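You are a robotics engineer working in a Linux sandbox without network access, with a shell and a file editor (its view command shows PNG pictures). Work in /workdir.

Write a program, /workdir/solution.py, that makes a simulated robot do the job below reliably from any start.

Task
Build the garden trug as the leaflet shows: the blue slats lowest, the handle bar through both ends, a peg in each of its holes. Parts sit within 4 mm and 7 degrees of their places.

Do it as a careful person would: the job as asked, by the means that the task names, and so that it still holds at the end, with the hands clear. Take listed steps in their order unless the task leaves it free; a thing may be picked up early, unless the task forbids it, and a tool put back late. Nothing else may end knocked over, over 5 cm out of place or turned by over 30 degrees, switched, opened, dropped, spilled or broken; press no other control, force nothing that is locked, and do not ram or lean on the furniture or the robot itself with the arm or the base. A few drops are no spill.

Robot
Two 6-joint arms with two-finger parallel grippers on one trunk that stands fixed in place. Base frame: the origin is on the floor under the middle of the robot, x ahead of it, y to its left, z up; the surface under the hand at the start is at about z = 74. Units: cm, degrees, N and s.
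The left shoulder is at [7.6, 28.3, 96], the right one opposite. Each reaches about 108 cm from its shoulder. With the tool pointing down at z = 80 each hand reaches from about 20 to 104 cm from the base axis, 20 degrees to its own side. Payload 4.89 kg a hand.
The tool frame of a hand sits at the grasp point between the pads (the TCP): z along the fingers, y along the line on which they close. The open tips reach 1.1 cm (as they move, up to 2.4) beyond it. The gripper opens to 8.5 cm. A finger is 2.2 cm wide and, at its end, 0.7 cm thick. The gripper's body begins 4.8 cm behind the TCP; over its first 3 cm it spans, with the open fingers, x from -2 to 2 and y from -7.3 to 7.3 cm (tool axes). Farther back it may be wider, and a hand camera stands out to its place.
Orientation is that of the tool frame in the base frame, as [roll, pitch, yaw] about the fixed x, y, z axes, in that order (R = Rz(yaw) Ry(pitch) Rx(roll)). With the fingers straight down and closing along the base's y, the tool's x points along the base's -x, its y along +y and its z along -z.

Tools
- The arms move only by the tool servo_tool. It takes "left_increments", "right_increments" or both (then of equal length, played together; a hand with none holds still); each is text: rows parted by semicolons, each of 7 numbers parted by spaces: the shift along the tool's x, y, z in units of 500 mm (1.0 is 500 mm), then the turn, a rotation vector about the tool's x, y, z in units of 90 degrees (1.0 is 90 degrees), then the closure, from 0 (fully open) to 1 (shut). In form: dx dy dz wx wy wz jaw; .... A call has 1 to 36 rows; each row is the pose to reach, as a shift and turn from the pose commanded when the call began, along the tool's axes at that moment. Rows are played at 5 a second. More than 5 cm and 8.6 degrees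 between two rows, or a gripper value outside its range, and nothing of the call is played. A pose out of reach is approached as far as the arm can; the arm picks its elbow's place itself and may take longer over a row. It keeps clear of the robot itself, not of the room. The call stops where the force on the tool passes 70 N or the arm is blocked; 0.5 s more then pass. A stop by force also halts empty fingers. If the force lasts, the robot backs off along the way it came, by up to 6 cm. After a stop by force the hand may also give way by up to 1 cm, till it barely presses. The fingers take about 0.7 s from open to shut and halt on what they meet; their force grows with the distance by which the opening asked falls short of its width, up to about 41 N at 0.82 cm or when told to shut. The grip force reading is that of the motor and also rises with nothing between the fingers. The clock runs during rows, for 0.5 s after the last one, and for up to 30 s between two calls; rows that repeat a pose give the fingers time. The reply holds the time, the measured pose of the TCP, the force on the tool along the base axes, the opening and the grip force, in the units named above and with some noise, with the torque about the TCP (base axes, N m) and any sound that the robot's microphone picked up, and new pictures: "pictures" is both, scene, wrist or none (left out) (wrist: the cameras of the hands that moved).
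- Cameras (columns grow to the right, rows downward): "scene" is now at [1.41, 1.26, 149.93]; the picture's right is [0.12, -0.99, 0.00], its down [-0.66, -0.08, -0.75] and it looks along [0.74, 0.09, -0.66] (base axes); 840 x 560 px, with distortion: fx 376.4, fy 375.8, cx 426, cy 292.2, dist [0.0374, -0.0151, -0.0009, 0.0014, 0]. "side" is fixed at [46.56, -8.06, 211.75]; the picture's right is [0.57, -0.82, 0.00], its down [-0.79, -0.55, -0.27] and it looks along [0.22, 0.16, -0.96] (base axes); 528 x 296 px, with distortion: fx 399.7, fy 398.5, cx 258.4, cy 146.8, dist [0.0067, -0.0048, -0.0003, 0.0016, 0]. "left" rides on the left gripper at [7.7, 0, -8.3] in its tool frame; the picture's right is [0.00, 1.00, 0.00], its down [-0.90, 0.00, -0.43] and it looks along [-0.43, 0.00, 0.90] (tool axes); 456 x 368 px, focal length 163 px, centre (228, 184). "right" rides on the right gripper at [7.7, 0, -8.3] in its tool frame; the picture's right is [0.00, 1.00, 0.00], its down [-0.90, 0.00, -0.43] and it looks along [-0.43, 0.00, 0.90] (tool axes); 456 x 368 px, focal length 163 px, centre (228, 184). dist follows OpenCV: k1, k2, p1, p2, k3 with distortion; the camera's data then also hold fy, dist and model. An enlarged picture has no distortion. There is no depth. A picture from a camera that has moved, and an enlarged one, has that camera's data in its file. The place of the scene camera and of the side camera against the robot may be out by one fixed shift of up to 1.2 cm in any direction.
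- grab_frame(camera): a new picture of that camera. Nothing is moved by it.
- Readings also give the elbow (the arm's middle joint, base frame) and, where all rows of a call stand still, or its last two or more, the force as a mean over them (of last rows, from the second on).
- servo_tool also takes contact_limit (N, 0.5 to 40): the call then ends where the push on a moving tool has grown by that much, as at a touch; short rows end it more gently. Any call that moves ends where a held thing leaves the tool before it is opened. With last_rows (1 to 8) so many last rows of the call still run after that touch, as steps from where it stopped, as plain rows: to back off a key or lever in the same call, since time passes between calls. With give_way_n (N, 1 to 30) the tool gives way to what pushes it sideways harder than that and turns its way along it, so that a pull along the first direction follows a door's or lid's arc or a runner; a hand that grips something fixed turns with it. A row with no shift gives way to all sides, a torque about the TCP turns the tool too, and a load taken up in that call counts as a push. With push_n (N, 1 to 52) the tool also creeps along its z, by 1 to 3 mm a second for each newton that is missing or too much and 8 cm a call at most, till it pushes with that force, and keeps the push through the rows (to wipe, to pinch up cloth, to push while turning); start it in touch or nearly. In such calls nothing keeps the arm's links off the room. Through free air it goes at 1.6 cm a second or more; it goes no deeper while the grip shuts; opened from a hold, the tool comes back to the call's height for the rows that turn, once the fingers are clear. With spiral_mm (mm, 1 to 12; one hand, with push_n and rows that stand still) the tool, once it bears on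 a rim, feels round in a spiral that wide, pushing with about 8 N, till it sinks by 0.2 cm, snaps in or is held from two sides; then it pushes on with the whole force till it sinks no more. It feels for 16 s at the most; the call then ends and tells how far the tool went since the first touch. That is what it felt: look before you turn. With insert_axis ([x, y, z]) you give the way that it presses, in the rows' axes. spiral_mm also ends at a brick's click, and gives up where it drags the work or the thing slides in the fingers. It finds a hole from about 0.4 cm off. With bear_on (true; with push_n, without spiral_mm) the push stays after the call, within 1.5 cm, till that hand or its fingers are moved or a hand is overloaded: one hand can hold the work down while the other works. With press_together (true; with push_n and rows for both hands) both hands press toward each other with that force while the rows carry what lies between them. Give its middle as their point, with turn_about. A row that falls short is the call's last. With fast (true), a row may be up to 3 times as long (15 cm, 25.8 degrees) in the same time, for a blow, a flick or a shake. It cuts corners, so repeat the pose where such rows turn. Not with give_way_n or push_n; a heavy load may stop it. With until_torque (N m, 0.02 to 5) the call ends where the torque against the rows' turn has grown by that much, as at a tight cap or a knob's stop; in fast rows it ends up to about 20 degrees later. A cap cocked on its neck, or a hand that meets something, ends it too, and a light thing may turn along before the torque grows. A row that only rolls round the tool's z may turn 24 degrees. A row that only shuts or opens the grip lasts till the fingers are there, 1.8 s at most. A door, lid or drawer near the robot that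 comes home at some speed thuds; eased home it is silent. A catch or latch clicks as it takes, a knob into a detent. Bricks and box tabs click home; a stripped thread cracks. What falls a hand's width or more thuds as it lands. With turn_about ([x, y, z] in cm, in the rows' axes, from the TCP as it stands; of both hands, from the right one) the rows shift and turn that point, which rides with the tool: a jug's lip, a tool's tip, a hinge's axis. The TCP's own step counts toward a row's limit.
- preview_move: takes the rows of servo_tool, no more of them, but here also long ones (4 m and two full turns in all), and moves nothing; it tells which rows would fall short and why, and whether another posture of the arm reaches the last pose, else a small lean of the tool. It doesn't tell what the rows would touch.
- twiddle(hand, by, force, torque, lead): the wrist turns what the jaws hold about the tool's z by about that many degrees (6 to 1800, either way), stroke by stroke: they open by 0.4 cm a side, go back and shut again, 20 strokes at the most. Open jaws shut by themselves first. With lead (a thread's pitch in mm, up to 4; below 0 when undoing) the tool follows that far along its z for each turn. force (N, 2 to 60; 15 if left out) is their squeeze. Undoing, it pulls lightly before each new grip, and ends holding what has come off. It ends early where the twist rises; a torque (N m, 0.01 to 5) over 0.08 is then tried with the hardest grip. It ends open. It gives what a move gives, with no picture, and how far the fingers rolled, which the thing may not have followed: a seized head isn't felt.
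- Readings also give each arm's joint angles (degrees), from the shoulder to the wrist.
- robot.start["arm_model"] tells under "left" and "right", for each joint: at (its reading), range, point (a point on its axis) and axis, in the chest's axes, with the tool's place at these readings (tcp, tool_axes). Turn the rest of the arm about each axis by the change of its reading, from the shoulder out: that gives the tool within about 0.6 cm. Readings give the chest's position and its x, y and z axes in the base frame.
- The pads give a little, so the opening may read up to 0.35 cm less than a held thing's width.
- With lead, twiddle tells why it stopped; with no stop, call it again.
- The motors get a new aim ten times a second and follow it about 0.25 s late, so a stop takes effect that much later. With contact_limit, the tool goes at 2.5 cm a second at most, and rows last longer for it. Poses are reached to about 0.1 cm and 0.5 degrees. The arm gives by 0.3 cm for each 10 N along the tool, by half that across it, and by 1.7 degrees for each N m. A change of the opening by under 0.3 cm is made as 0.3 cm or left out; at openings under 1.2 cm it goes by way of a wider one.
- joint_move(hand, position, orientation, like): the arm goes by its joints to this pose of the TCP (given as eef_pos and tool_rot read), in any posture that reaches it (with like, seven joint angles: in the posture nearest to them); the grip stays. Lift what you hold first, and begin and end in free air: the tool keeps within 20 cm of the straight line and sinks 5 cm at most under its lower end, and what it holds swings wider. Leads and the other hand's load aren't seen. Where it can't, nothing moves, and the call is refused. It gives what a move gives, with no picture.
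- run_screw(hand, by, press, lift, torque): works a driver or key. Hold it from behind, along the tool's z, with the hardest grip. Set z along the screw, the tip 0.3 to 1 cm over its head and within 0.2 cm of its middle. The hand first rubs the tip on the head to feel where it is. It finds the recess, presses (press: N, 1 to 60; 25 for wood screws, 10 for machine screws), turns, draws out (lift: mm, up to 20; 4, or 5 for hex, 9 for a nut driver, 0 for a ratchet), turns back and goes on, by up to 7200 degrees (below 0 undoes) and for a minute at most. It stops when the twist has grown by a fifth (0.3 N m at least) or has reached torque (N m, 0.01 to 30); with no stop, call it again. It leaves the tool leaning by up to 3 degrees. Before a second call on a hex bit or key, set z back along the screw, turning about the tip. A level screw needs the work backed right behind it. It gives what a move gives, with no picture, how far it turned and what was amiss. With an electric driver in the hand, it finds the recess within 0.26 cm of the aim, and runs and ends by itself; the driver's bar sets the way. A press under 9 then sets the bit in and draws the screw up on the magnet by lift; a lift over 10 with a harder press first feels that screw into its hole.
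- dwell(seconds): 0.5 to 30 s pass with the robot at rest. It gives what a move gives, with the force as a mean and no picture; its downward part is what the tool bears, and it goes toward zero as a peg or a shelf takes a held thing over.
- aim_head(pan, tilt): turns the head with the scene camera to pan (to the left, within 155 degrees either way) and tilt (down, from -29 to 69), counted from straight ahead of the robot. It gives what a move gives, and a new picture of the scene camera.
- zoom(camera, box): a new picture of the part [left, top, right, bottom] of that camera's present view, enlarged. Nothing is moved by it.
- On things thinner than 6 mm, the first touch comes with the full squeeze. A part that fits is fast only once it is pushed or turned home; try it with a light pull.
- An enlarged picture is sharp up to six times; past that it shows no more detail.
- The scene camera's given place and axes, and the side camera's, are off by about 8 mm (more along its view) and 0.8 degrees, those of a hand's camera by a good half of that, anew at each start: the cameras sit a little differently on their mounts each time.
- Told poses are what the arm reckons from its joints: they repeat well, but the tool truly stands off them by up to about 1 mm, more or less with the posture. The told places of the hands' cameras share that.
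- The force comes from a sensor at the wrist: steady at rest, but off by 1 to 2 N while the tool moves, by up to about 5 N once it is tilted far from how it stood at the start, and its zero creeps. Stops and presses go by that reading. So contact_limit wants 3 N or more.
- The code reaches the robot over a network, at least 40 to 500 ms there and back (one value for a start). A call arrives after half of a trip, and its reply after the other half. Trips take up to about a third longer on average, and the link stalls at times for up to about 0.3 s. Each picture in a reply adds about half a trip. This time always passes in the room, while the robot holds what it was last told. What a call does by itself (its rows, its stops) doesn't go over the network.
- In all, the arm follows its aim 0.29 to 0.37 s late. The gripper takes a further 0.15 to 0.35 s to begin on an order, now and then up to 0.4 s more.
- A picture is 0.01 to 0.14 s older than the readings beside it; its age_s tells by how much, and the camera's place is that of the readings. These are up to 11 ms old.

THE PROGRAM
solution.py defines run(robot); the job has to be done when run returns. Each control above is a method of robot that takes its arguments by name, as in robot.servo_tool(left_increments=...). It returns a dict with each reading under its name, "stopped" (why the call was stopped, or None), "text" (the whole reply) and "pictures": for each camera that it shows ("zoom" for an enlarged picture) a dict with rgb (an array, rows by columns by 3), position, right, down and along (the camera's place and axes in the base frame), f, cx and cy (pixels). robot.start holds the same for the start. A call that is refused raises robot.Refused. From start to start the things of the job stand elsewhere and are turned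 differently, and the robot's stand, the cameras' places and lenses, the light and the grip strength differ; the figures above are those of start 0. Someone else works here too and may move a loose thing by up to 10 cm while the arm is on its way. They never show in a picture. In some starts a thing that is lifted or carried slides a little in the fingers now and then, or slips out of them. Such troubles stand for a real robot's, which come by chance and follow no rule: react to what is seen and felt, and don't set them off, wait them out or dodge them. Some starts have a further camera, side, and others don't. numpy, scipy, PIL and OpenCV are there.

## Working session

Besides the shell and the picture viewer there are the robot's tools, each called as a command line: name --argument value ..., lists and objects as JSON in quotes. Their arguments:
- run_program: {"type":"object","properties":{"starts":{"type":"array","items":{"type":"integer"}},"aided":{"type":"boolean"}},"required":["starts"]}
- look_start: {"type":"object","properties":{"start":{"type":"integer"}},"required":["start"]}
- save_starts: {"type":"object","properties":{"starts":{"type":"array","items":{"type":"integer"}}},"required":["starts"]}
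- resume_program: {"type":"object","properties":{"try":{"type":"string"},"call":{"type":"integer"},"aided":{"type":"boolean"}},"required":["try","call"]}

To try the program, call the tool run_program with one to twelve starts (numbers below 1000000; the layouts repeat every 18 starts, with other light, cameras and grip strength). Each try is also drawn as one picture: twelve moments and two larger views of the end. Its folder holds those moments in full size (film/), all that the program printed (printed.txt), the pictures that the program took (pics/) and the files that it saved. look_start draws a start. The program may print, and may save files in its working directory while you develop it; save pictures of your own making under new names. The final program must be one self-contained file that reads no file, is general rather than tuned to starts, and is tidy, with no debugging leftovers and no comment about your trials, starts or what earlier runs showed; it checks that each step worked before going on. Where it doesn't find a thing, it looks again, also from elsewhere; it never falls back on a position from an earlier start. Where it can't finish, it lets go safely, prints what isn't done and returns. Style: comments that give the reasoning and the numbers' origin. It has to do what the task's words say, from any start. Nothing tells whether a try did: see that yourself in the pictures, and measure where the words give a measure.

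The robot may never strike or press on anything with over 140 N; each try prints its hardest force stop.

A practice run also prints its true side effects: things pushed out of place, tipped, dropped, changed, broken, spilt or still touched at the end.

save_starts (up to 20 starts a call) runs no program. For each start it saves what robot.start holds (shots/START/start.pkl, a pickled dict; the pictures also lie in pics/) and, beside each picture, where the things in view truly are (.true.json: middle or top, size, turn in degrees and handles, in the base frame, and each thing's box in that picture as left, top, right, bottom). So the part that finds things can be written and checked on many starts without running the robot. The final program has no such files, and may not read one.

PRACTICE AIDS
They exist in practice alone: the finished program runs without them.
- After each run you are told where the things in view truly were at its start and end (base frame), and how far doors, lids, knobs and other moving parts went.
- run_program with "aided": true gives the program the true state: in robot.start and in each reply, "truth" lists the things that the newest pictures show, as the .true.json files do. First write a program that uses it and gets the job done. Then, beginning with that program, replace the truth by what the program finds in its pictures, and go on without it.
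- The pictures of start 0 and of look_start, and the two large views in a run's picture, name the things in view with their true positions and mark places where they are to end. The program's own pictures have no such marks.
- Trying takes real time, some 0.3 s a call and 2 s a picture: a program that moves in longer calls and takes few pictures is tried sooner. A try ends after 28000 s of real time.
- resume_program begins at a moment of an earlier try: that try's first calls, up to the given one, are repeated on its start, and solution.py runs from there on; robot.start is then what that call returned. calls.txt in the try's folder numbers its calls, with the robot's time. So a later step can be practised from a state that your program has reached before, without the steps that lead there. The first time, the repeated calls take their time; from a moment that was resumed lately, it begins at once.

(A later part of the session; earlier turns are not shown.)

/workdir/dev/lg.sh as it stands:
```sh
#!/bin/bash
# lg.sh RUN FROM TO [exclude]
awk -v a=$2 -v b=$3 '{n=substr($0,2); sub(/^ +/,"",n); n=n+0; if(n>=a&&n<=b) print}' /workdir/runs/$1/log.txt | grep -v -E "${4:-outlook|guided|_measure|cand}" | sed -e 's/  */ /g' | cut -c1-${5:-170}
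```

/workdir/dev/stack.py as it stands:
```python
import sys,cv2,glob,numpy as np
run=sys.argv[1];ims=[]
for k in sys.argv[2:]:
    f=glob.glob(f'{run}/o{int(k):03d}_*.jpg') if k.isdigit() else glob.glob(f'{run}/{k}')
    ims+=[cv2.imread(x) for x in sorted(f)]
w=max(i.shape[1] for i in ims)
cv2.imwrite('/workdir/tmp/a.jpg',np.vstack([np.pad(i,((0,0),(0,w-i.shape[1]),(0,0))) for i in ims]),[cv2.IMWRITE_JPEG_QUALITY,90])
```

run_program --starts '[0,1,2,3,4,5,6,7,8,9]'

```text
start 0: the program ran to its end; ended at 1285 s after 502 calls; force stops 0; side effects: none; picture: runs/019_start0/film.png
truly, at the start (base frame, cm): trug frame middle [80.7, 17.1, 83.0], turned -92.0 degrees; side slat middle [79.6, 47.5, 76.5], turned -90.0 degrees; side slat middle [79.6, -7.5, 76.5], turned -90.0 degrees; side slat middle [84.4, 47.5, 76.5], turned -90.0 degrees; side slat middle [84.4, -7.5, 76.5], turned -90.0 degrees; handle bar middle [70.3, 17.7, 75.0], turned -90.0 degrees; locking peg middle [87.6, -3.5, 76.5], turned -131.0 degrees; locking peg middle [90.6, 8.0, 76.5], turned 162.0 degrees
truly, at the end (base frame, cm): trug frame middle [80.7, 17.1, 83.0], turned -92.0 degrees; side slat middle [76.0, 17.2, 77.1], turned -92.0 degrees; side slat middle [85.4, 16.9, 77.1], turned 88.0 degrees; side slat middle [85.4, 17.0, 80.9], turned 88.0 degrees; side slat middle [76.1, 17.3, 80.9], turned 88.0 degrees; handle bar middle [80.7, 17.1, 88.9], turned 88.0 degrees; locking peg middle [81.2, 30.1, 89.6], turned 134.0 degrees; locking peg middle [80.1, 4.2, 89.6], turned -7.0 degrees
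[ 44] >>> forced drop blue slat [82.8 45.1 94.4] 33/54
[ 47] >>> Trouble: the blue slat slipped out of the left hand.
[109] >>> Trouble: the right arm has no clear way.
[111] >>> forced drop blue slat [62.3  8.  81.8] 5/29
[114] >>> Trouble: the blue slat slipped out of the left hand.
[140] >>> Trouble: the fingers shut to 0.0 cm on the blue slat.
[166] >>> Trouble: the fingers shut to 0.0 cm on the blue slat.
[193] >>> forced drop blue slat [59.   8.  77.6] 16/16
[196] >>> Trouble: the blue slat slipped out of the left hand.
[249] >>> Trouble: the blue slat has shifted so that the hand has no room.
[251] >>> forced drop blue slat [57.7 13.6 78.6] 26/50
[254] >>> Trouble: the blue slat slipped out of the right hand.

start 1: the program ran to its end; ended at 1491 s after 529 calls; force stops 0; side effects: none; picture: runs/019_start1/film.png
truly, at the start (base frame, cm): trug frame middle [86.0, 20.8, 83.0], turned -112.0 degrees; side slat middle [84.6, 47.5, 76.5], turned -90.0 degrees; side slat middle [84.6, -7.5, 76.5], turned -90.0 degrees; side slat middle [89.4, 47.5, 76.5], turned -90.0 degrees; side slat middle [89.4, -7.5, 76.5], turned -90.0 degrees; handle bar middle [65.8, 19.7, 75.0], turned -74.0 degrees; locking peg middle [95.0, -5.8, 76.5], turned -10.0 degrees; locking peg middle [66.4, -10.7, 76.5], turned 166.0 degrees
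truly, at the end (base frame, cm): trug frame middle [86.0, 20.8, 83.0], turned -112.0 degrees; side slat middle [90.5, 19.0, 77.1], turned 68.0 degrees; side slat middle [81.7, 22.6, 77.1], turned -112.0 degrees; side slat middle [90.4, 19.1, 80.9], turned -112.0 degrees; side slat middle [71.7, -0.2, 74.4], turned -118.0 degrees; handle bar middle [66.2, 19.7, 75.0], turned -73.0 degrees; locking peg middle [95.0, -5.8, 76.5], turned -10.0 degrees; locking peg middle [66.4, -10.7, 76.5], turned 166.0 degrees
[ 79] >>> forced drop blue slat [65.2 12.9 81.5] 15/29
[ 82] >>> Trouble: the blue slat slipped out of the left hand.
[103] >>> Trouble: the blue slat is not where it was.
[124] >>> Trouble: the blue slat is not where it was.
[150] >>> Trouble: the fingers shut to 0.0 cm on the blue slat.
[176] >>> Trouble: the fingers shut to 0.0 cm on the blue slat.
[197] >>> Trouble: the blue slat is not where it was.
[218] >>> Trouble: the blue slat is not where it was.
[239] >>> Trouble: the blue slat is not where it was.
[260] >>> Trouble: the blue slat is not where it was.
[281] >>> Trouble: the blue slat is not where it was.
[302] >>> Trouble: the blue slat is not where it was.
[328] >>> Trouble: the fingers shut to 0.0 cm on the blue slat.
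[349] >>> Trouble: the blue slat is not where it was.
[453] >>> forced drop plain slat [74.9 -1.2 82.5] 10/14
[456] >>> Trouble: the plain slat slipped out of the right hand.
[529] >>> Trouble: there is nothing to be seen that makes a plain slat on a blue one.
[529] >>> Not done: a plain slat on a blue one.
[529] >>> Not done: the bar through both ends.
[529] >>> Not done: a peg in the bar.
[529] >>> Not done: a peg in the bar.

start 2: the program ran to its end; ended at 816 s after 382 calls; force stops 0; side effects: none; picture: runs/019_start2/film.png
truly, at the start (base frame, cm): trug frame middle [72.5, 21.5, 83.0], turned -92.0 degrees; side slat middle [69.6, 47.5, 76.5], turned -90.0 degrees; side slat middle [69.6, -7.5, 76.5], turned -90.0 degrees; side slat middle [74.4, 47.5, 76.5], turned -90.0 degrees; side slat middle [74.4, -7.5, 76.5], turned -90.0 degrees; handle bar middle [58.9, 19.3, 75.0], turned -102.0 degrees; locking peg middle [63.3, 41.6, 76.5], turned 113.0 degrees; locking peg middle [85.4, -4.5, 76.5], turned 110.0 degrees; leaflet middle [94.6, 27.8, 87.3], turned -83.0 degrees
truly, at the end (base frame, cm): trug frame middle [72.5, 21.5, 83.0], turned -92.0 degrees; side slat middle [77.2, 21.3, 77.1], turned 89.0 degrees; side slat middle [67.8, 21.6, 77.1], turned -92.0 degrees; side slat middle [77.2, 21.4, 80.9], turned 88.0 degrees; side slat middle [67.8, 21.6, 80.9], turned -92.0 degrees; handle bar middle [72.5, 21.4, 88.9], turned 88.0 degrees; locking peg middle [72.9, 34.4, 89.6], turned -173.0 degrees; locking peg middle [72.0, 8.5, 89.6], turned -174.0 degrees
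[ 93] >>> Trouble: the blue slat slipped out of the left hand.
[218] >>> forced drop bar [60.7 -4.6 80. ] 13/24
[221] >>> Trouble: the bar slipped out of the right hand.
[223] >>> Trouble: the right arm did not get through: stopped in row 17 (right hand): the held thing left the tool; the commanded pose is now the measured one.
[250] >>> Trouble: the bar slipped out of the right hand.

start 3: the program ran to its end; ended at 1252 s after 454 calls; force stops 0; side effects: none; picture: runs/019_start3/film.png
truly, at the start (base frame, cm): trug frame middle [81.8, 5.7, 83.0], turned -75.0 degrees; side slat middle [84.6, 32.5, 76.5], turned -90.0 degrees; side slat middle [84.6, -22.5, 76.5], turned -90.0 degrees; side slat middle [89.4, 32.5, 76.5], turned -90.0 degrees; side slat middle [89.4, -22.5, 76.5], turned -90.0 degrees; handle bar middle [65.2, 10.7, 75.0], turned 94.0 degrees; locking peg middle [77.6, -29.2, 76.5], turned 84.0 degrees; locking peg middle [61.1, -9.9, 76.5], turned 16.0 degrees
truly, at the end (base frame, cm): trug frame middle [81.8, 5.7, 83.0], turned -76.0 degrees; side slat middle [86.4, 6.8, 77.1], turned -76.0 degrees; side slat middle [77.2, 4.6, 77.1], turned 104.0 degrees; side slat middle [86.3, 6.8, 80.9], turned 104.0 degrees; side slat middle [77.2, 4.6, 80.9], turned -76.0 degrees; handle bar middle [81.7, 5.7, 88.9], turned -76.0 degrees; locking peg middle [78.5, 18.3, 89.6], turned 57.0 degrees; locking peg middle [84.9, -6.9, 89.6], turned -75.0 degrees
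[ 79] >>> forced drop blue slat [72.1 -9.3 84.7] 12/21
[ 82] >>> Trouble: the blue slat slipped out of the right hand.
[191] >>> forced drop plain slat [ 75.1 -13.7  85.5] 11/22
[194] >>> Trouble: the plain slat slipped out of the right hand.
[236] >>> forced drop plain slat [65.7  0.5 83.6] 4/26
[239] >>> Trouble: the plain slat slipped out of the left hand.
[266] >>> Trouble: the left arm has no clear way.
[267] >>> Trouble: the left arm has no clear way.
[268] >>> Trouble: the left arm has no clear way.
[269] >>> forced drop plain slat [ 67.5 -12.4  82. ] 17/22
[272] >>> Trouble: the plain slat slipped out of the left hand.

start 4: the program ran to its end; ended at 1362 s after 542 calls; force stops 0; side effects: none; picture: runs/019_start4/film.png
truly, at the start (base frame, cm): trug frame middle [73.1, 17.5, 83.0], turned -93.0 degrees; side slat middle [74.6, 47.5, 76.5], turned -90.0 degrees; side slat middle [74.6, -7.5, 76.5], turned -90.0 degrees; side slat middle [79.4, 47.5, 76.5], turned -90.0 degrees; side slat middle [79.4, -7.5, 76.5], turned -90.0 degrees; handle bar middle [56.6, -0.9, 75.0], turned 68.0 degrees; locking peg middle [83.6, 33.2, 76.5], turned 52.0 degrees; locking peg middle [85.1, 3.0, 76.5], turned 136.0 degrees
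truly, at the end (base frame, cm): trug frame middle [73.1, 17.5, 83.0], turned -93.0 degrees; side slat middle [68.4, 17.7, 77.1], turned -93.0 degrees; side slat middle [77.8, 17.3, 77.1], turned -93.0 degrees; side slat middle [77.8, 17.3, 80.9], turned 87.0 degrees; side slat middle [68.4, 17.8, 80.9], turned -93.0 degrees; handle bar middle [73.0, 17.5, 88.9], turned -93.0 degrees; locking peg middle [72.3, 4.6, 89.6], turned 70.0 degrees; locking peg middle [73.6, 30.6, 89.6], turned -98.0 degrees
[ 58] >>> forced drop blue slat [73.8 37.5 95.8] 37/58
[ 61] >>> Trouble: the blue slat slipped out of the left hand.
[ 88] >>> forced drop blue slat [80.4 44.9 84.9] 6/25
[ 91] >>> Trouble: the blue slat slipped out of the left hand.
[260] >>> forced drop plain slat [61.7 11.4 86.7] 25/30
[263] >>> Trouble: the plain slat slipped out of the right hand.
[321] >>> forced drop bar [64.2 52.  86.1] 57/69
[324] >>> Trouble: the bar slipped out of the left hand.
[384] >>> Trouble: the peg is not where it was.
[413] >>> Trouble: the peg slipped out of the left hand.

start 5: the program ran to its end; ended at 3733 s after 1019 calls; force stops 0; side effects: none; picture: runs/019_start5/film.png
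truly, at the start (base frame, cm): trug frame middle [78.7, 16.1, 83.0], turned -87.0 degrees; side slat middle [74.6, 42.5, 76.5], turned -90.0 degrees; side slat middle [74.6, -12.5, 76.5], turned -90.0 degrees; side slat middle [79.4, 42.5, 76.5], turned -90.0 degrees; side slat middle [79.4, -12.5, 76.5], turned -90.0 degrees; handle bar middle [54.9, 21.4, 75.0], turned 88.0 degrees; locking peg middle [83.0, -4.7, 76.5], turned 93.0 degrees; locking peg middle [64.2, 8.3, 76.5], turned -134.0 degrees
truly, at the end (base frame, cm): trug frame middle [78.6, 16.0, 83.0], turned -87.0 degrees; side slat middle [83.3, 16.3, 77.1], turned 93.0 degrees; side slat middle [73.9, 15.8, 77.1], turned 93.0 degrees; side slat middle [83.3, 16.3, 80.9], turned 93.0 degrees; side slat middle [77.3, -15.1, 76.2], turned -159.0 degrees; handle bar middle [54.9, 21.4, 75.0], turned 88.0 degrees; locking peg middle [83.0, -4.7, 76.5], turned 93.0 degrees; locking peg middle [64.2, 8.3, 76.5], turned -134.0 degrees
[ 78] >>> forced drop blue slat [56.6 -0.4 81.5] 22/45
[ 81] >>> Trouble: the blue slat slipped out of the left hand.
[182] >>> forced drop plain slat [ 76.  -13.4  85. ] 18/49
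[185] >>> Trouble: the plain slat slipped out of the right hand.
[274] >>> Trouble: the fingers shut to 0.0 cm on the plain slat.
[350] >>> Trouble: the fingers shut to 0.0 cm on the plain slat.
[421] >>> Trouble: the plain slat is not where it was.
[492] >>> Trouble: the plain slat is not where it was.
[568] >>> Trouble: the fingers shut to 0.0 cm on the plain slat.
[613] >>> Trouble: the plain slat is not where it was.
[634] >>> Trouble: the plain slat is not where it was.
[717] >>> Trouble: the plain slat is not where it was.
[767] >>> Trouble: the fingers shut to 0.0 cm on the plain slat.
[788] >>> Trouble: the plain slat is not where it was.
[871] >>> Trouble: the plain slat is not where it was.
[921] >>> Trouble: the fingers shut to 0.0 cm on the plain slat.
[942] >>> Trouble: the plain slat is not where it was.
[1019] >>> Trouble: there is nothing to be seen that makes a plain slat on a blue one.
[1019] >>> Not done: a plain slat on a blue one.
[1019] >>> Not done: the bar through both ends.
[1019] >>> Not done: a peg in the bar.
[1019] >>> Not done: a peg in the bar.

start 6: the program ran to its end; ended at 1154 s after 426 calls; force stops 0; side effects: none; picture: runs/019_start6/film.png
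truly, at the start (base frame, cm): trug frame middle [79.1, 22.0, 83.0], turned -90.0 degrees; side slat middle [79.6, 47.5, 76.5], turned -90.0 degrees; side slat middle [79.6, -7.5, 76.5], turned -90.0 degrees; side slat middle [84.4, 47.5, 76.5], turned -90.0 degrees; side slat middle [84.4, -7.5, 76.5], turned -90.0 degrees; handle bar middle [66.3, 24.9, 75.0], turned -102.0 degrees; locking peg middle [91.5, -6.9, 76.5], turned -28.0 degrees; locking peg middle [89.6, 5.6, 76.5], turned 142.0 degrees
truly, at the end (base frame, cm): trug frame middle [79.1, 22.0, 83.0], turned -90.0 degrees; side slat middle [83.8, 22.1, 77.1], turned 90.0 degrees; side slat middle [74.4, 22.0, 77.1], turned 90.0 degrees; side slat middle [83.8, 22.1, 80.9], turned 91.0 degrees; side slat middle [74.4, 22.0, 80.9], turned 90.0 degrees; handle bar middle [79.1, 22.0, 88.9], turned -90.0 degrees; locking peg middle [79.2, 8.9, 89.6], turned 46.0 degrees; locking peg middle [79.0, 35.0, 89.6], turned 13.0 degrees
[142] >>> forced drop plain slat [71.7 -3.2 81.4] 13/56
[145] >>> Trouble: the plain slat slipped out of the left hand.
[216] >>> forced drop bar [73.5 37.8 93.7] 10/21
[219] >>> Trouble: the bar slipped out of the left hand.
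[246] >>> forced drop bar [59.5 10.  82.8] 15/16
[249] >>> Trouble: the bar slipped out of the left hand.
[290] >>> forced drop bar [61.1  4.7 83. ] 2/23
[293] >>> Trouble: the bar slipped out of the right hand.

start 7: the program ran to its end; ended at 1375 s after 502 calls; force stops 0; side effects: none; picture: runs/019_start7/film.png
truly, at the start (base frame, cm): trug frame middle [74.0, 12.6, 83.0], turned -93.0 degrees; side slat middle [74.6, 37.5, 76.5], turned -90.0 degrees; side slat middle [74.6, -17.5, 76.5], turned -90.0 degrees; side slat middle [79.4, 37.5, 76.5], turned -90.0 degrees; side slat middle [79.4, -17.5, 76.5], turned -90.0 degrees; handle bar middle [60.8, 19.8, 75.0], turned -104.0 degrees; locking peg middle [83.1, 1.3, 76.5], turned 67.0 degrees; locking peg middle [60.7, -2.2, 76.5], turned -81.0 degrees
truly, at the end (base frame, cm): trug frame middle [74.0, 12.5, 83.0], turned -93.0 degrees; side slat middle [78.7, 12.3, 77.1], turned -93.0 degrees; side slat middle [69.2, 12.8, 77.1], turned 87.0 degrees; side slat middle [78.6, 12.3, 80.9], turned 87.0 degrees; side slat middle [69.3, 12.8, 80.9], turned -93.0 degrees; handle bar middle [74.0, 12.6, 88.9], turned -93.0 degrees; locking peg middle [73.4, -0.3, 89.6], turned 6.0 degrees; locking peg middle [74.7, 25.5, 89.6], turned 39.0 degrees
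[ 56] >>> forced drop blue slat [85.1 28.1 85.5] 44/55
[ 59] >>> Trouble: the blue slat slipped out of the left hand.
[121] >>> forced drop blue slat [69.2 12.8 90.5] 24/24
[124] >>> Trouble: the blue slat slipped out of the right hand.
[151] >>> Trouble: the fingers shut to 0.0 cm on the blue slat.
[208] >>> forced drop blue slat [ 54.8 -13.1  80.8] 1/50
[211] >>> Trouble: the blue slat slipped out of the right hand.
[232] >>> Trouble: the blue slat is not where it was.
[260] >>> forced drop blue slat [57.4 -7.  83.6] 41/47
[263] >>> Trouble: the blue slat slipped out of the right hand.

start 8: the program ran to its end; ended at 1172 s after 441 calls; force stops 0; side effects: none; picture: runs/019_start8/film.png
truly, at the start (base frame, cm): trug frame middle [75.9, 13.6, 83.0], turned -107.0 degrees; side slat middle [74.6, 42.5, 76.5], turned -90.0 degrees; side slat middle [74.6, -12.5, 76.5], turned -90.0 degrees; side slat middle [79.4, 42.5, 76.5], turned -90.0 degrees; side slat middle [79.4, -12.5, 76.5], turned -90.0 degrees; handle bar middle [59.3, 34.9, 75.0], turned 79.0 degrees; locking peg middle [62.7, -2.8, 76.5], turned 147.0 degrees; locking peg middle [58.7, 12.3, 76.5], turned -87.0 degrees
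truly, at the end (base frame, cm): trug frame middle [75.9, 13.6, 83.0], turned -107.0 degrees; side slat middle [80.4, 12.3, 77.1], turned 73.0 degrees; side slat middle [71.4, 15.0, 77.1], turned 73.0 degrees; side slat middle [80.4, 12.2, 80.9], turned -107.0 degrees; side slat middle [71.3, 15.0, 80.9], turned -107.0 degrees; handle bar middle [75.9, 13.6, 88.9], turned 73.0 degrees; locking peg middle [72.1, 1.2, 89.6], turned -141.0 degrees; locking peg middle [79.6, 26.0, 89.6], turned -1.0 degrees
[ 46] >>> forced drop blue slat [69.9 17.9 93.5] 16/27
[ 49] >>> Trouble: the blue slat slipped out of the left hand.
[ 78] >>> Trouble: the blue slat slipped out of the left hand.
[138] >>> forced drop blue slat [ 70.7 -14.   85.6] 4/58
[141] >>> Trouble: the blue slat slipped out of the right hand.
[168] >>> forced drop blue slat [ 59.7 -11.3  82.8] 23/50
[171] >>> Trouble: the blue slat slipped out of the right hand.
[309] >>> forced drop bar [64.4 36.3 85.2] 4/21
[312] >>> Trouble: the bar slipped out of the left hand.

start 9: the program ran to its end; ended at 1160 s after 480 calls; force stops 0; side effects: none; picture: runs/019_start9/film.png
truly, at the start (base frame, cm): trug frame middle [91.1, 17.6, 83.0], turned -83.0 degrees; side slat middle [89.6, 47.5, 76.5], turned -90.0 degrees; side slat middle [89.6, -7.5, 76.5], turned -90.0 degrees; side slat middle [94.4, 47.5, 76.5], turned -90.0 degrees; side slat middle [94.4, -7.5, 76.5], turned -90.0 degrees; handle bar middle [70.4, 22.8, 75.0], turned 84.0 degrees; locking peg middle [78.6, 15.5, 76.5], turned -129.0 degrees; locking peg middle [83.3, -13.5, 76.5], turned -171.0 degrees
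truly, at the end (base frame, cm): trug frame middle [91.1, 17.6, 83.0], turned -82.0 degrees; side slat middle [95.7, 18.3, 77.1], turned 97.0 degrees; side slat middle [86.3, 17.1, 77.1], turned -82.0 degrees; side slat middle [95.7, 18.2, 80.9], turned 98.0 degrees; side slat middle [86.3, 17.0, 80.9], turned -82.0 degrees; handle bar middle [91.0, 17.6, 88.9], turned 98.0 degrees; locking peg middle [89.2, 30.4, 89.6], turned 167.0 degrees; locking peg middle [92.8, 4.8, 89.6], turned -120.0 degrees
[ 46] >>> forced drop blue slat [90.4 45.4 87. ] 3/25
[ 49] >>> Trouble: the blue slat slipped out of the left hand.
[108] >>> forced drop blue slat [68.8 -0.7 82.7] 20/22
[111] >>> Trouble: the blue slat slipped out of the right hand.
[138] >>> forced drop blue slat [69.   1.  83.1] 11/11
[141] >>> Trouble: the blue slat slipped out of the right hand.
[168] >>> forced drop blue slat [69.  1. 83.] 10/10
[171] >>> Trouble: the blue slat slipped out of the right hand.
```

```bash
cd /workdir && dev/lg.sh 019_start1 79 200 'outlook|guided|_measure|cand|route' 150 | head -50; dev/lg.sh 019_start1 453 480 'outlook|guided|_measure|route' 150 | head -30
```

```text
[ 79 230s] >>> forced drop blue slat [65.2 12.9 81.5] 15/29
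[ 81 234s] lose blue slat [65.19 12.91 81.46] rpy[ 0.1 0.3 70.7]
[ 82 236s] >>> Trouble: the blue slat slipped out of the left hand.
[ 98 282s] RECOGNISE blue slat [65.19 12.91] [60.92 14.35 75.84] rpy[ 112.5 5.4 -109.8] o023_recognise.jpg cpu 3.9
[ 98 282s] plan blue slat [60.92 14.35 75.84] -> [81.62 22.5 77.09] 11.10 right pass [ 3.5 -1.89 0. ] rpy[ 90. 0. 180.] INDIRECT cpu 1.4
[103 295s] fit o024_confirm.jpg blue slat 0.70 d0.90 [61.21 14.44 75.25] rpy[-112.3 -6.6 70.6]
[103 295s] fit o025_confirm.jpg blue slat 0.78 d1.03 [61.25 14.48 75.11] rpy[-112.4 -6.5 70.5]
[103 295s] lose blue slat [61.25 14.48 75.11] rpy[-112.4 -6.5 70.5]
[103 295s] >>> Trouble: the blue slat is not where it was.
[119 344s] RECOGNISE blue slat [61.25 14.48] [60.92 14.35 75.84] rpy[-112.3 -5.4 70.2] o026_recognise.jpg cpu 3.5
[119 344s] plan blue slat [60.92 14.35 75.84] -> [81.64 22.52 77.09] 11.10 right pass [ 3.5 -1.89 0. ] rpy[ 90. 0. 180.] INDIRECT cpu 0.9
[124 356s] fit o027_confirm.jpg blue slat 0.60 d0.69 [61.05 14.39 75.45] rpy[-112.4 -6.7 71. ]
[124 356s] fit o028_confirm.jpg blue slat 0.76 d1.03 [61.19 14.46 75.15] rpy[-112. -6.8 70.8]
[124 356s] lose blue slat [61.19 14.46 75.15] rpy[-112. -6.8 70.8]
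[124 356s] >>> Trouble: the blue slat is not where it was.
[140 404s] RECOGNISE blue slat [61.19 14.46] [60.91 14.31 75.83] rpy[-111.7 -5.6 70.2] o029_recognise.jpg cpu 2.9
[140 404s] plan blue slat [60.91 14.31 75.83] -> [81.63 22.51 77.1 ] 11.10 right pass [ 3.5 -1.89 0. ] rpy[ 90. 0. 180.] INDIRECT cpu 1.2
[145 416s] fit o030_confirm.jpg blue slat 0.76 d0.88 [61.24 14.47 75.24] rpy[-111.6 -6.6 70.5]
[145 416s] fit o031_confirm.jpg blue slat 0.76 d0.89 [61.24 14.46 75.18] rpy[-111.4 -6.3 70.4]
[150 429s] lose blue slat [61.24 14.46 76.23] rpy[-111.4 -6.3 70.4]
[150 429s] >>> Trouble: the fingers shut to 0.0 cm on the blue slat.
[166 476s] RECOGNISE blue slat [61.24 14.46] [61.96 13.65 75.9 ] rpy[ 111.4 6. -117. ] o032_recognise.jpg cpu 3.3
[166 476s] plan blue slat [61.96 13.65 75.9 ] -> [81.63 22.51 77.1 ] 11.06 right pass [ 3.5 -1.89 0. ] rpy[ 90. 0. 180.] INDIRECT cpu 1.0
[171 488s] fit o033_confirm.jpg blue slat 0.85 d0.90 [62.25 13.73 75.35] rpy[-111.3 -7.4 63.5]
[171 488s] fit o034_confirm.jpg blue slat 0.79 d0.95 [62.27 13.73 75.32] rpy[-111.3 -7.5 63.5]
[176 500s] lose blue slat [62.25 13.73 76.43] rpy[-111.3 -7.4 63.5]
[176 500s] >>> Trouble: the fingers shut to 0.0 cm on the blue slat.
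[192 548s] RECOGNISE blue slat [62.25 13.73] [63.12 12.67 76.08] rpy[ 111.9 7. -125. ] o035_recognise.jpg cpu 3.4
[192 548s] plan blue slat [63.12 12.67 76.08] -> [81.63 22.5 77.09] 11.01 right pass [ 3.5 -1.89 0. ] rpy[ 90. 0. 180.] INDIRECT cpu 1.1
[197 560s] fit o036_confirm.jpg blue slat 0.76 d1.06 [63.45 12.76 75.48] rpy[-111.8 -8.8 55.9]
[197 560s] fit o037_confirm.jpg blue slat 0.74 d1.08 [63.53 12.76 75.38] rpy[-112.1 -8.3 55.5]
[197 560s] lose blue slat [63.45 12.76 75.48] rpy[-111.8 -8.8 55.9]
[197 560s] >>> Trouble: the blue slat is not where it was.
[453 1226s] >>> forced drop plain slat [74.9 -1.2 82.5] 10/14
[455 1230s] lose plain slat [74.92 -1.25 82.51] rpy[ -0.6 -3.8 -111.4]
[456 1232s] >>> Trouble: the plain slat slipped out of the right hand.
[471 1276s] cand 0.32 [74.97 -1.04 82.56] rpy[ -4.2 -5.8 -111.4]
[471 1276s] cand 0.54 [81.69 22.62 81.48] rpy[-6.9 1.5 66.5]
[471 1276s] cand 0.56 [100.23 12.27 82.72] rpy[ -23.6 -20.4 -114.5]
[471 1276s] cand 0.48 [98.63 11. 83.97] rpy[ 24. -22.5 -114.7]
[471 1276s] cand 0.44 [97.7 8.57 84.97] rpy[ 21.5 -24.9 -113.9]
[471 1276s] cand 0.49 [94.7 2.45 88.61] rpy[ 26.4 -28.4 -113.2]
[471 1276s] cand 0.47 [77.95 11.5 73.61] rpy[ 31.5 0.9 -122.4]
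[471 1276s] cand 0.38 [78.91 11.84 75.17] rpy[ 57. 10.8 -125. ]
[471 1276s] cand 0.42 [78.95 12.76 75.34] rpy[ 105.5 5.4 -121.5]
[471 1276s] cand 0.38 [79.41 11.46 74.95] rpy[ 55.3 8.8 -130.1]
[471 1276s] cand 0.5 [97.56 18.32 84.73] rpy[ 67.1 -19.5 -132.5]
[471 1276s] cand 0.48 [97.99 17.14 83.68] rpy[ 127.3 -20.3 -138. ]
[471 1276s] cand 0.47 [99.53 15.71 82.62] rpy[ 151.5 -24.8 -143.9]
[471 1276s] cand 0.51 [99.01 15.87 82.79] rpy[ -15.7 -24.7 -141.8]
[471 1276s] RECOGNISE plain slat [74.92 -1.25] False o074_recognise.jpg cpu 6.2
```

```bash
cd /workdir && python3 dev/stack.py runs/019_start1 $(grep RECOG runs/019_start1/log.txt | head -1 | grep -o 'o0[0-9]*' | tr -d o) $(grep RECOG runs/019_start1/log.txt | grep plain | head -1 | grep -o 'o[0-9][0-9]*' | tr -d o)
```

```text
(no output)
```

View /workdir/tmp/a.jpg

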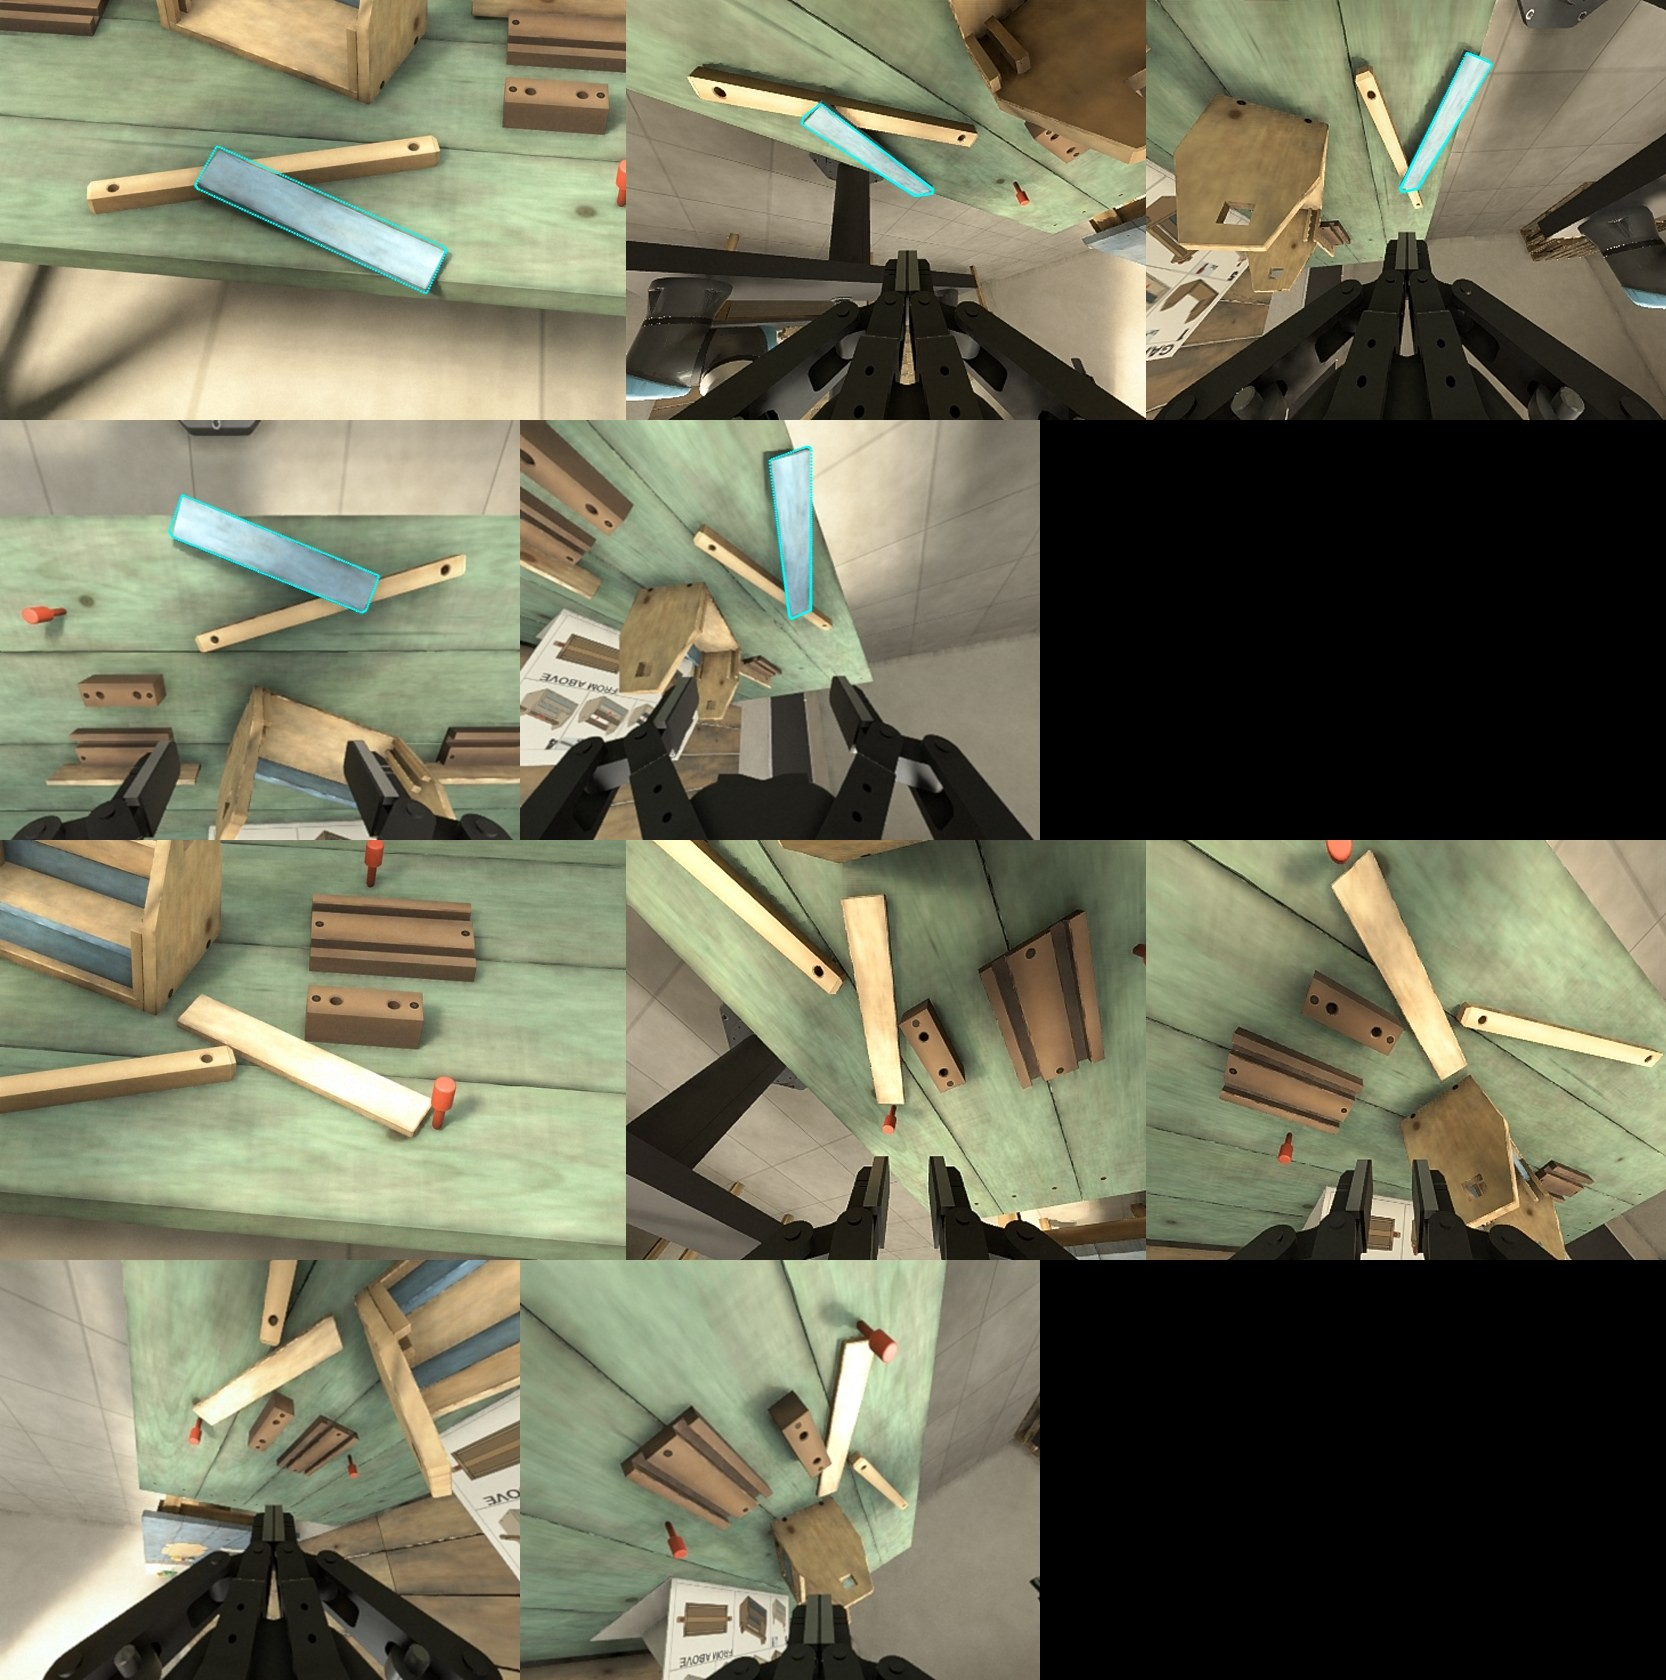

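```bash
cd /workdir && python3 dev/stack.py runs/019_start1 25 && cp tmp/a.jpg tmp/b.jpg;  dev/lg.sh 019_start5 182 300 'outlook|guided|_measure|route|cand' 150 | head -30;  dev/lg.sh 019_start0 111 170 'outlook|guided|_measure|route|cand' 150 | head -30; dev/lg.sh 019_start7 121 260 'outlook|guided|_measure|route|cand' 150 | grep -E "RECOG|confirm|>>>|plan" | head -30
```

```text
[182 519s] >>> forced drop plain slat [ 76. -13.4 85. ] 18/49
[184 524s] lose plain slat [ 76.03 -13.4 84.99] rpy[-0.9 -9.4 8.8]
[185 526s] >>> Trouble: the plain slat slipped out of the right hand.
[202 579s] RECOGNISE plain slat [ 76.03 -13.4 ] False o045_recognise.jpg cpu 5.2
[213 622s] RECOGNISE plain slat [87.73 15.99] False o046_recognise.jpg cpu 5.9
[226 680s] lack wood 0.464 [73.92 15.73 81.2 ]
[226 680s] RECOGNISE plain slat [ 83.73 -12.01] False o047_recognise.jpg cpu 6.9
[239 737s] lack wood 0.313 [74.09 15.66 81.28]
[239 737s] RECOGNISE plain slat [83.73 43.99] False o048_recognise.jpg cpu 2.8
[251 784s] RECOGNISE plain slat [62.73 1.99] False o049_recognise.jpg cpu 5.6
[263 835s] RECOGNISE plain slat [62.73 33.99] [74.34 15.68 81.09] rpy[-5.7 -0.7 93.7] o050_recognise.jpg cpu 0.7
[263 835s] plan plain slat [74.34 15.68 81.09] -> [74.03 15.73 80.94] 5.41 left fit [-0. 0. 1.99] rpy[180. 0. 180.] direct cpu 3.0
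[269 852s] fit o051_confirm.jpg plain slat 0.71 d0.27 [74.21 15.72 81.17] rpy[ 6. 1.1 -85.8]
[269 852s] fit o052_confirm.jpg plain slat 0.62 d0.40 [74.33 15.75 81.05] rpy[ 6.1 1.9 -84.8]
[269 852s] lack wood 0.145 [74.21 15.72 81.17]
[274 867s] lose plain slat [74.21 15.72 81.17] rpy[ 6. 1.1 -85.8]
[274 867s] >>> Trouble: the fingers shut to 0.0 cm on the plain slat.
[290 913s] RECOGNISE plain slat [74.21 15.72] False o053_recognise.jpg cpu 7.8
[111 339s] >>> forced drop blue slat [62.3 8. 81.8] 5/29
[113 343s] lose blue slat [62.32 8.04 81.82] rpy[ -54.7 12.4 -167. ]
[114 345s] >>> Trouble: the blue slat slipped out of the left hand.
[130 389s] RECOGNISE blue slat [62.32 8.04] [63.47 8.04 75.85] rpy[ 76.6 6.4 -158.4] o026_recognise.jpg cpu 7.2
[130 389s] plan blue slat [63.47 8.04 75.85] -> [76.02 17.21 77.14] 10.90 right pass [-3.5 -1.89 0. ] rpy[ 90. 0. 180.] INDIRECT cpu 1.3
[135 406s] fit o027_confirm.jpg blue slat 0.79 d0.29 [63.43 8.08 75.65] rpy[-77.9 -6.6 21.6]
[135 406s] fit o028_confirm.jpg blue slat 0.81 d0.54 [63.43 8.18 75.41] rpy[-78.5 -6.5 21.7]
[140 419s] lose blue slat [63.43 8.18 76.02] rpy[-78.5 -6.5 21.7]
[140 419s] >>> Trouble: the fingers shut to 0.0 cm on the blue slat.
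[156 466s] RECOGNISE blue slat [63.43 8.18] [62.75 10.14 75.8 ] rpy[ 76.4 6.8 -159.2] o029_recognise.jpg cpu 3.5
[156 466s] plan blue slat [62.75 10.14 75.8 ] -> [76.06 17.22 77.13] 10.93 right pass [-3.5 -1.89 0. ] rpy[ 90. 0. 180.] INDIRECT cpu 1.5
[161 478s] fit o030_confirm.jpg blue slat 0.79 d0.25 [62.78 10.23 75.61] rpy[-77. -6.7 20.7]
[161 478s] fit o031_confirm.jpg blue slat 0.80 d0.48 [62.79 10.28 75.46] rpy[-77.2 -6.4 20.8]
[166 492s] lose blue slat [62.79 10.28 76.04] rpy[-77.2 -6.4 20.8]
[166 492s] >>> Trouble: the fingers shut to 0.0 cm on the blue slat.
[121 380s] >>> forced drop blue slat [69.2 12.8 90.5] 24/24
[124 387s] >>> Trouble: the blue slat slipped out of the right hand.
[129 398s] fit o023_confirm.jpg bar 0.53 d0.10 [60.75 19.79 75. ] rpy[-0. 0. 76.]
[129 398s] fit o024_confirm.jpg bar 0.98 d0.43 [60.65 19.86 74.99] rpy[-0.1 0. 76.8]
[141 442s] RECOGNISE blue slat [69.17 12.82] [67.49 14.56 75.63] rpy[119.6 -4. -73.5] o025_recognise.jpg cpu 5.4
[141 442s] plan blue slat [67.49 14.56 75.63] -> [69.27 12.73 77.14] 11.96 left pass [ 3.5 -1.89 0. ] rpy[ 90. 0. 180.] INDIRECT cpu 2.2
[146 458s] fit o026_confirm.jpg blue slat 0.87 d0.52 [67.64 14.55 75.36] rpy[-60.8 -5.1 -73.7]
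[146 458s] fit o027_confirm.jpg blue slat 0.87 d1.08 [67.95 14.56 75.01] rpy[-60.8 -5.6 -73.9]
[151 473s] >>> Trouble: the fingers shut to 0.0 cm on the blue slat.
[166 516s] RECOGNISE blue slat [67.64 14.55] [69.27 15.24 75.65] rpy[ 90.2 -0. 115.7] o028_recognise.jpg cpu 4.7
[166 516s] plan blue slat [69.27 15.24 75.65] -> [69.25 12.72 77.14] 12.54 left pass [ 3.5 -1.89 0. ] rpy[ 90. 0. 180.] INDIRECT cpu 1.7
[171 529s] fit o029_confirm.jpg blue slat 0.99 d0.23 [69.28 15.13 75.49] rpy[-90. -0.2 -64.4]
[171 529s] fit o030_confirm.jpg blue slat 0.99 d0.23 [69.28 15.13 75.49] rpy[-90. -0.1 -64.3]
[197 610s] RECOGNISE blue slat [ 54.04 -12.99] [ 54.12 -13.18 74.45] rpy[-89.6 -0. 90. ] o031_recognise.jpg cpu 2.9
[197 610s] plan blue slat [ 54.12 -13.18 74.45] -> [69.26 12.73 77.14] 11.02 right pass [ 3.5 -1.89 0. ] rpy[ 90. 0. 180.] INDIRECT cpu 1.3
[202 623s] fit o032_confirm.jpg blue slat 0.94 d0.17 [ 54.11 -13.1 74.37] rpy[-89.4 -0.3 90.1]
[202 623s] fit o033_confirm.jpg blue slat 0.95 d0.16 [ 54.1 -13.1 74.37] rpy[-89.4 -0.3 90.1]
[208 637s] >>> forced drop blue slat [ 54.8 -13.1 80.8] 1/50
[211 644s] >>> Trouble: the blue slat slipped out of the right hand.
[227 691s] RECOGNISE blue slat [ 54.84 -13.12] [ 54.75 -12.99 74.46] rpy[ 89.5 -0. -89.7] o034_recognise.jpg cpu 3.1
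[227 691s] plan blue slat [ 54.75 -12.99 74.46] -> [69.27 12.74 77.14] 11.03 right pass [ 3.5 -1.89 0. ] rpy[ 90. 0. 180.] INDIRECT cpu 1.3
[232 703s] fit o035_confirm.jpg blue slat 0.47 d0.24 [ 54.7 -13.03 74.29] rpy[-89.4 0.4 90. ]
[232 703s] fit o036_confirm.jpg blue slat 0.47 d0.23 [ 54.7 -13.02 74.29] rpy[-89.4 0.3 90. ]
[232 703s] >>> Trouble: the blue slat is not where it was.
[248 752s] RECOGNISE blue slat [ 54.75 -12.99] [ 54.74 -22.53 74.47] rpy[ 89.3 0.1 -89.7] o037_recognise.jpg cpu 3.5
[248 752s] plan blue slat [ 54.74 -22.53 74.47] -> [69.27 12.74 77.13] 11.03 right pass [ 3.5 -1.89 0. ] rpy[ 90. 0. 180.] INDIRECT cpu 1.3
[253 765s] fit o038_confirm.jpg blue slat 0.90 d0.24 [ 54.72 -22.43 74.31] rpy[-89.4 -0.4 90.4]
[253 765s] fit o039_confirm.jpg blue slat 0.90 d0.24 [ 54.73 -22.43 74.31] rpy[-89.4 -0.4 90.4]
[260 789s] >>> forced drop blue slat [57.4 -7. 83.6] 41/47
```

View /workdir/tmp/b.jpg

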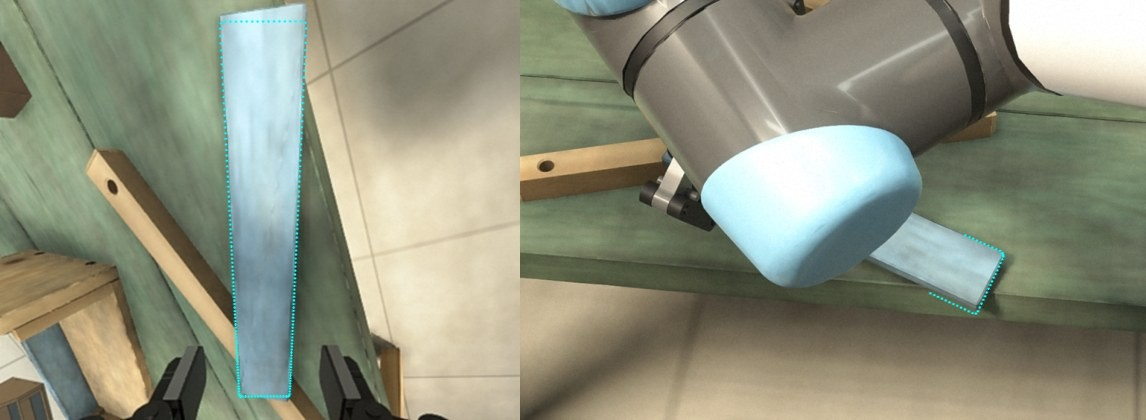

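```bash
cd /workdir && python3 dev/stack.py runs/019_start5 45 50;  dev/lg.sh 019_start5 200 203 'outlook|guided|_measure|route' 150 | head -30; dev/lg.sh 019_start5 262 263 'outlook|guided|_measure|route' 150 | head
```

```text
[202 579s] cand 0.22 [ 75.81 -13.53 84.9 ] rpy[ 1.9 -8.2 6.8]
[202 579s] cand 0.53 [73.86 15.73 81.56] rpy[-5.3 -0.5 93.5]
[202 579s] cand 0.46 [93.28 10.96 80. ] rpy[ 117.9 -12.4 -107.5]
[202 579s] cand 0.6 [92.65 10.74 81.65] rpy[ 85.5 -11.2 -108.3]
[202 579s] cand 0.53 [91.1 10.85 85.3 ] rpy[ 143.8 0.8 -103. ]
[202 579s] cand 0.54 [93.22 9.47 82.79] rpy[ 1.9 -7.9 -109.5]
[202 579s] cand 0.47 [91.88 -3.19 80.84] rpy[ 38.4 -10.2 97.5]
[202 579s] cand 0.49 [91.87 -3.2 80.89] rpy[ 38.5 -10.4 97.5]
[202 579s] cand 0.5 [91.39 -2.97 80.09] rpy[ 3.3 -5.9 96.5]
[202 579s] cand 0.38 [91.91 -2.84 81.31] rpy[56.6 -5.2 93.6]
[202 579s] cand 0.45 [ 77.29 -15.03 76.51] rpy[ 55.8 -6.5 -157.5]
[202 579s] cand 0.42 [ 77.86 -14.8 77.32] rpy[ 92.5 -8.2 -159.3]
[202 579s] cand 0.46 [ 77.76 -14.95 77.01] rpy[ 89.1 -6. -158.2]
[202 579s] cand 0.35 [ 78.01 -15.64 77.03] rpy[ 162.8 -14.1 -159.7]
[202 579s] RECOGNISE plain slat [ 76.03 -13.4 ] False o045_recognise.jpg cpu 5.2
[263 835s] cand 0.62 [ 76.21 -13.39 84.92] rpy[ -0.9 -10.2 9. ]
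[263 835s] cand 0.67 [74.34 15.68 81.09] rpy[-5.7 -0.7 93.7]
[263 835s] RECOGNISE plain slat [62.73 33.99] [74.34 15.68 81.09] rpy[-5.7 -0.7 93.7] o050_recognise.jpg cpu 0.7
[263 835s] plan plain slat [74.34 15.68 81.09] -> [74.03 15.73 80.94] 5.41 left fit [-0. 0. 1.99] rpy[180. 0. 180.] direct cpu 3.0
```

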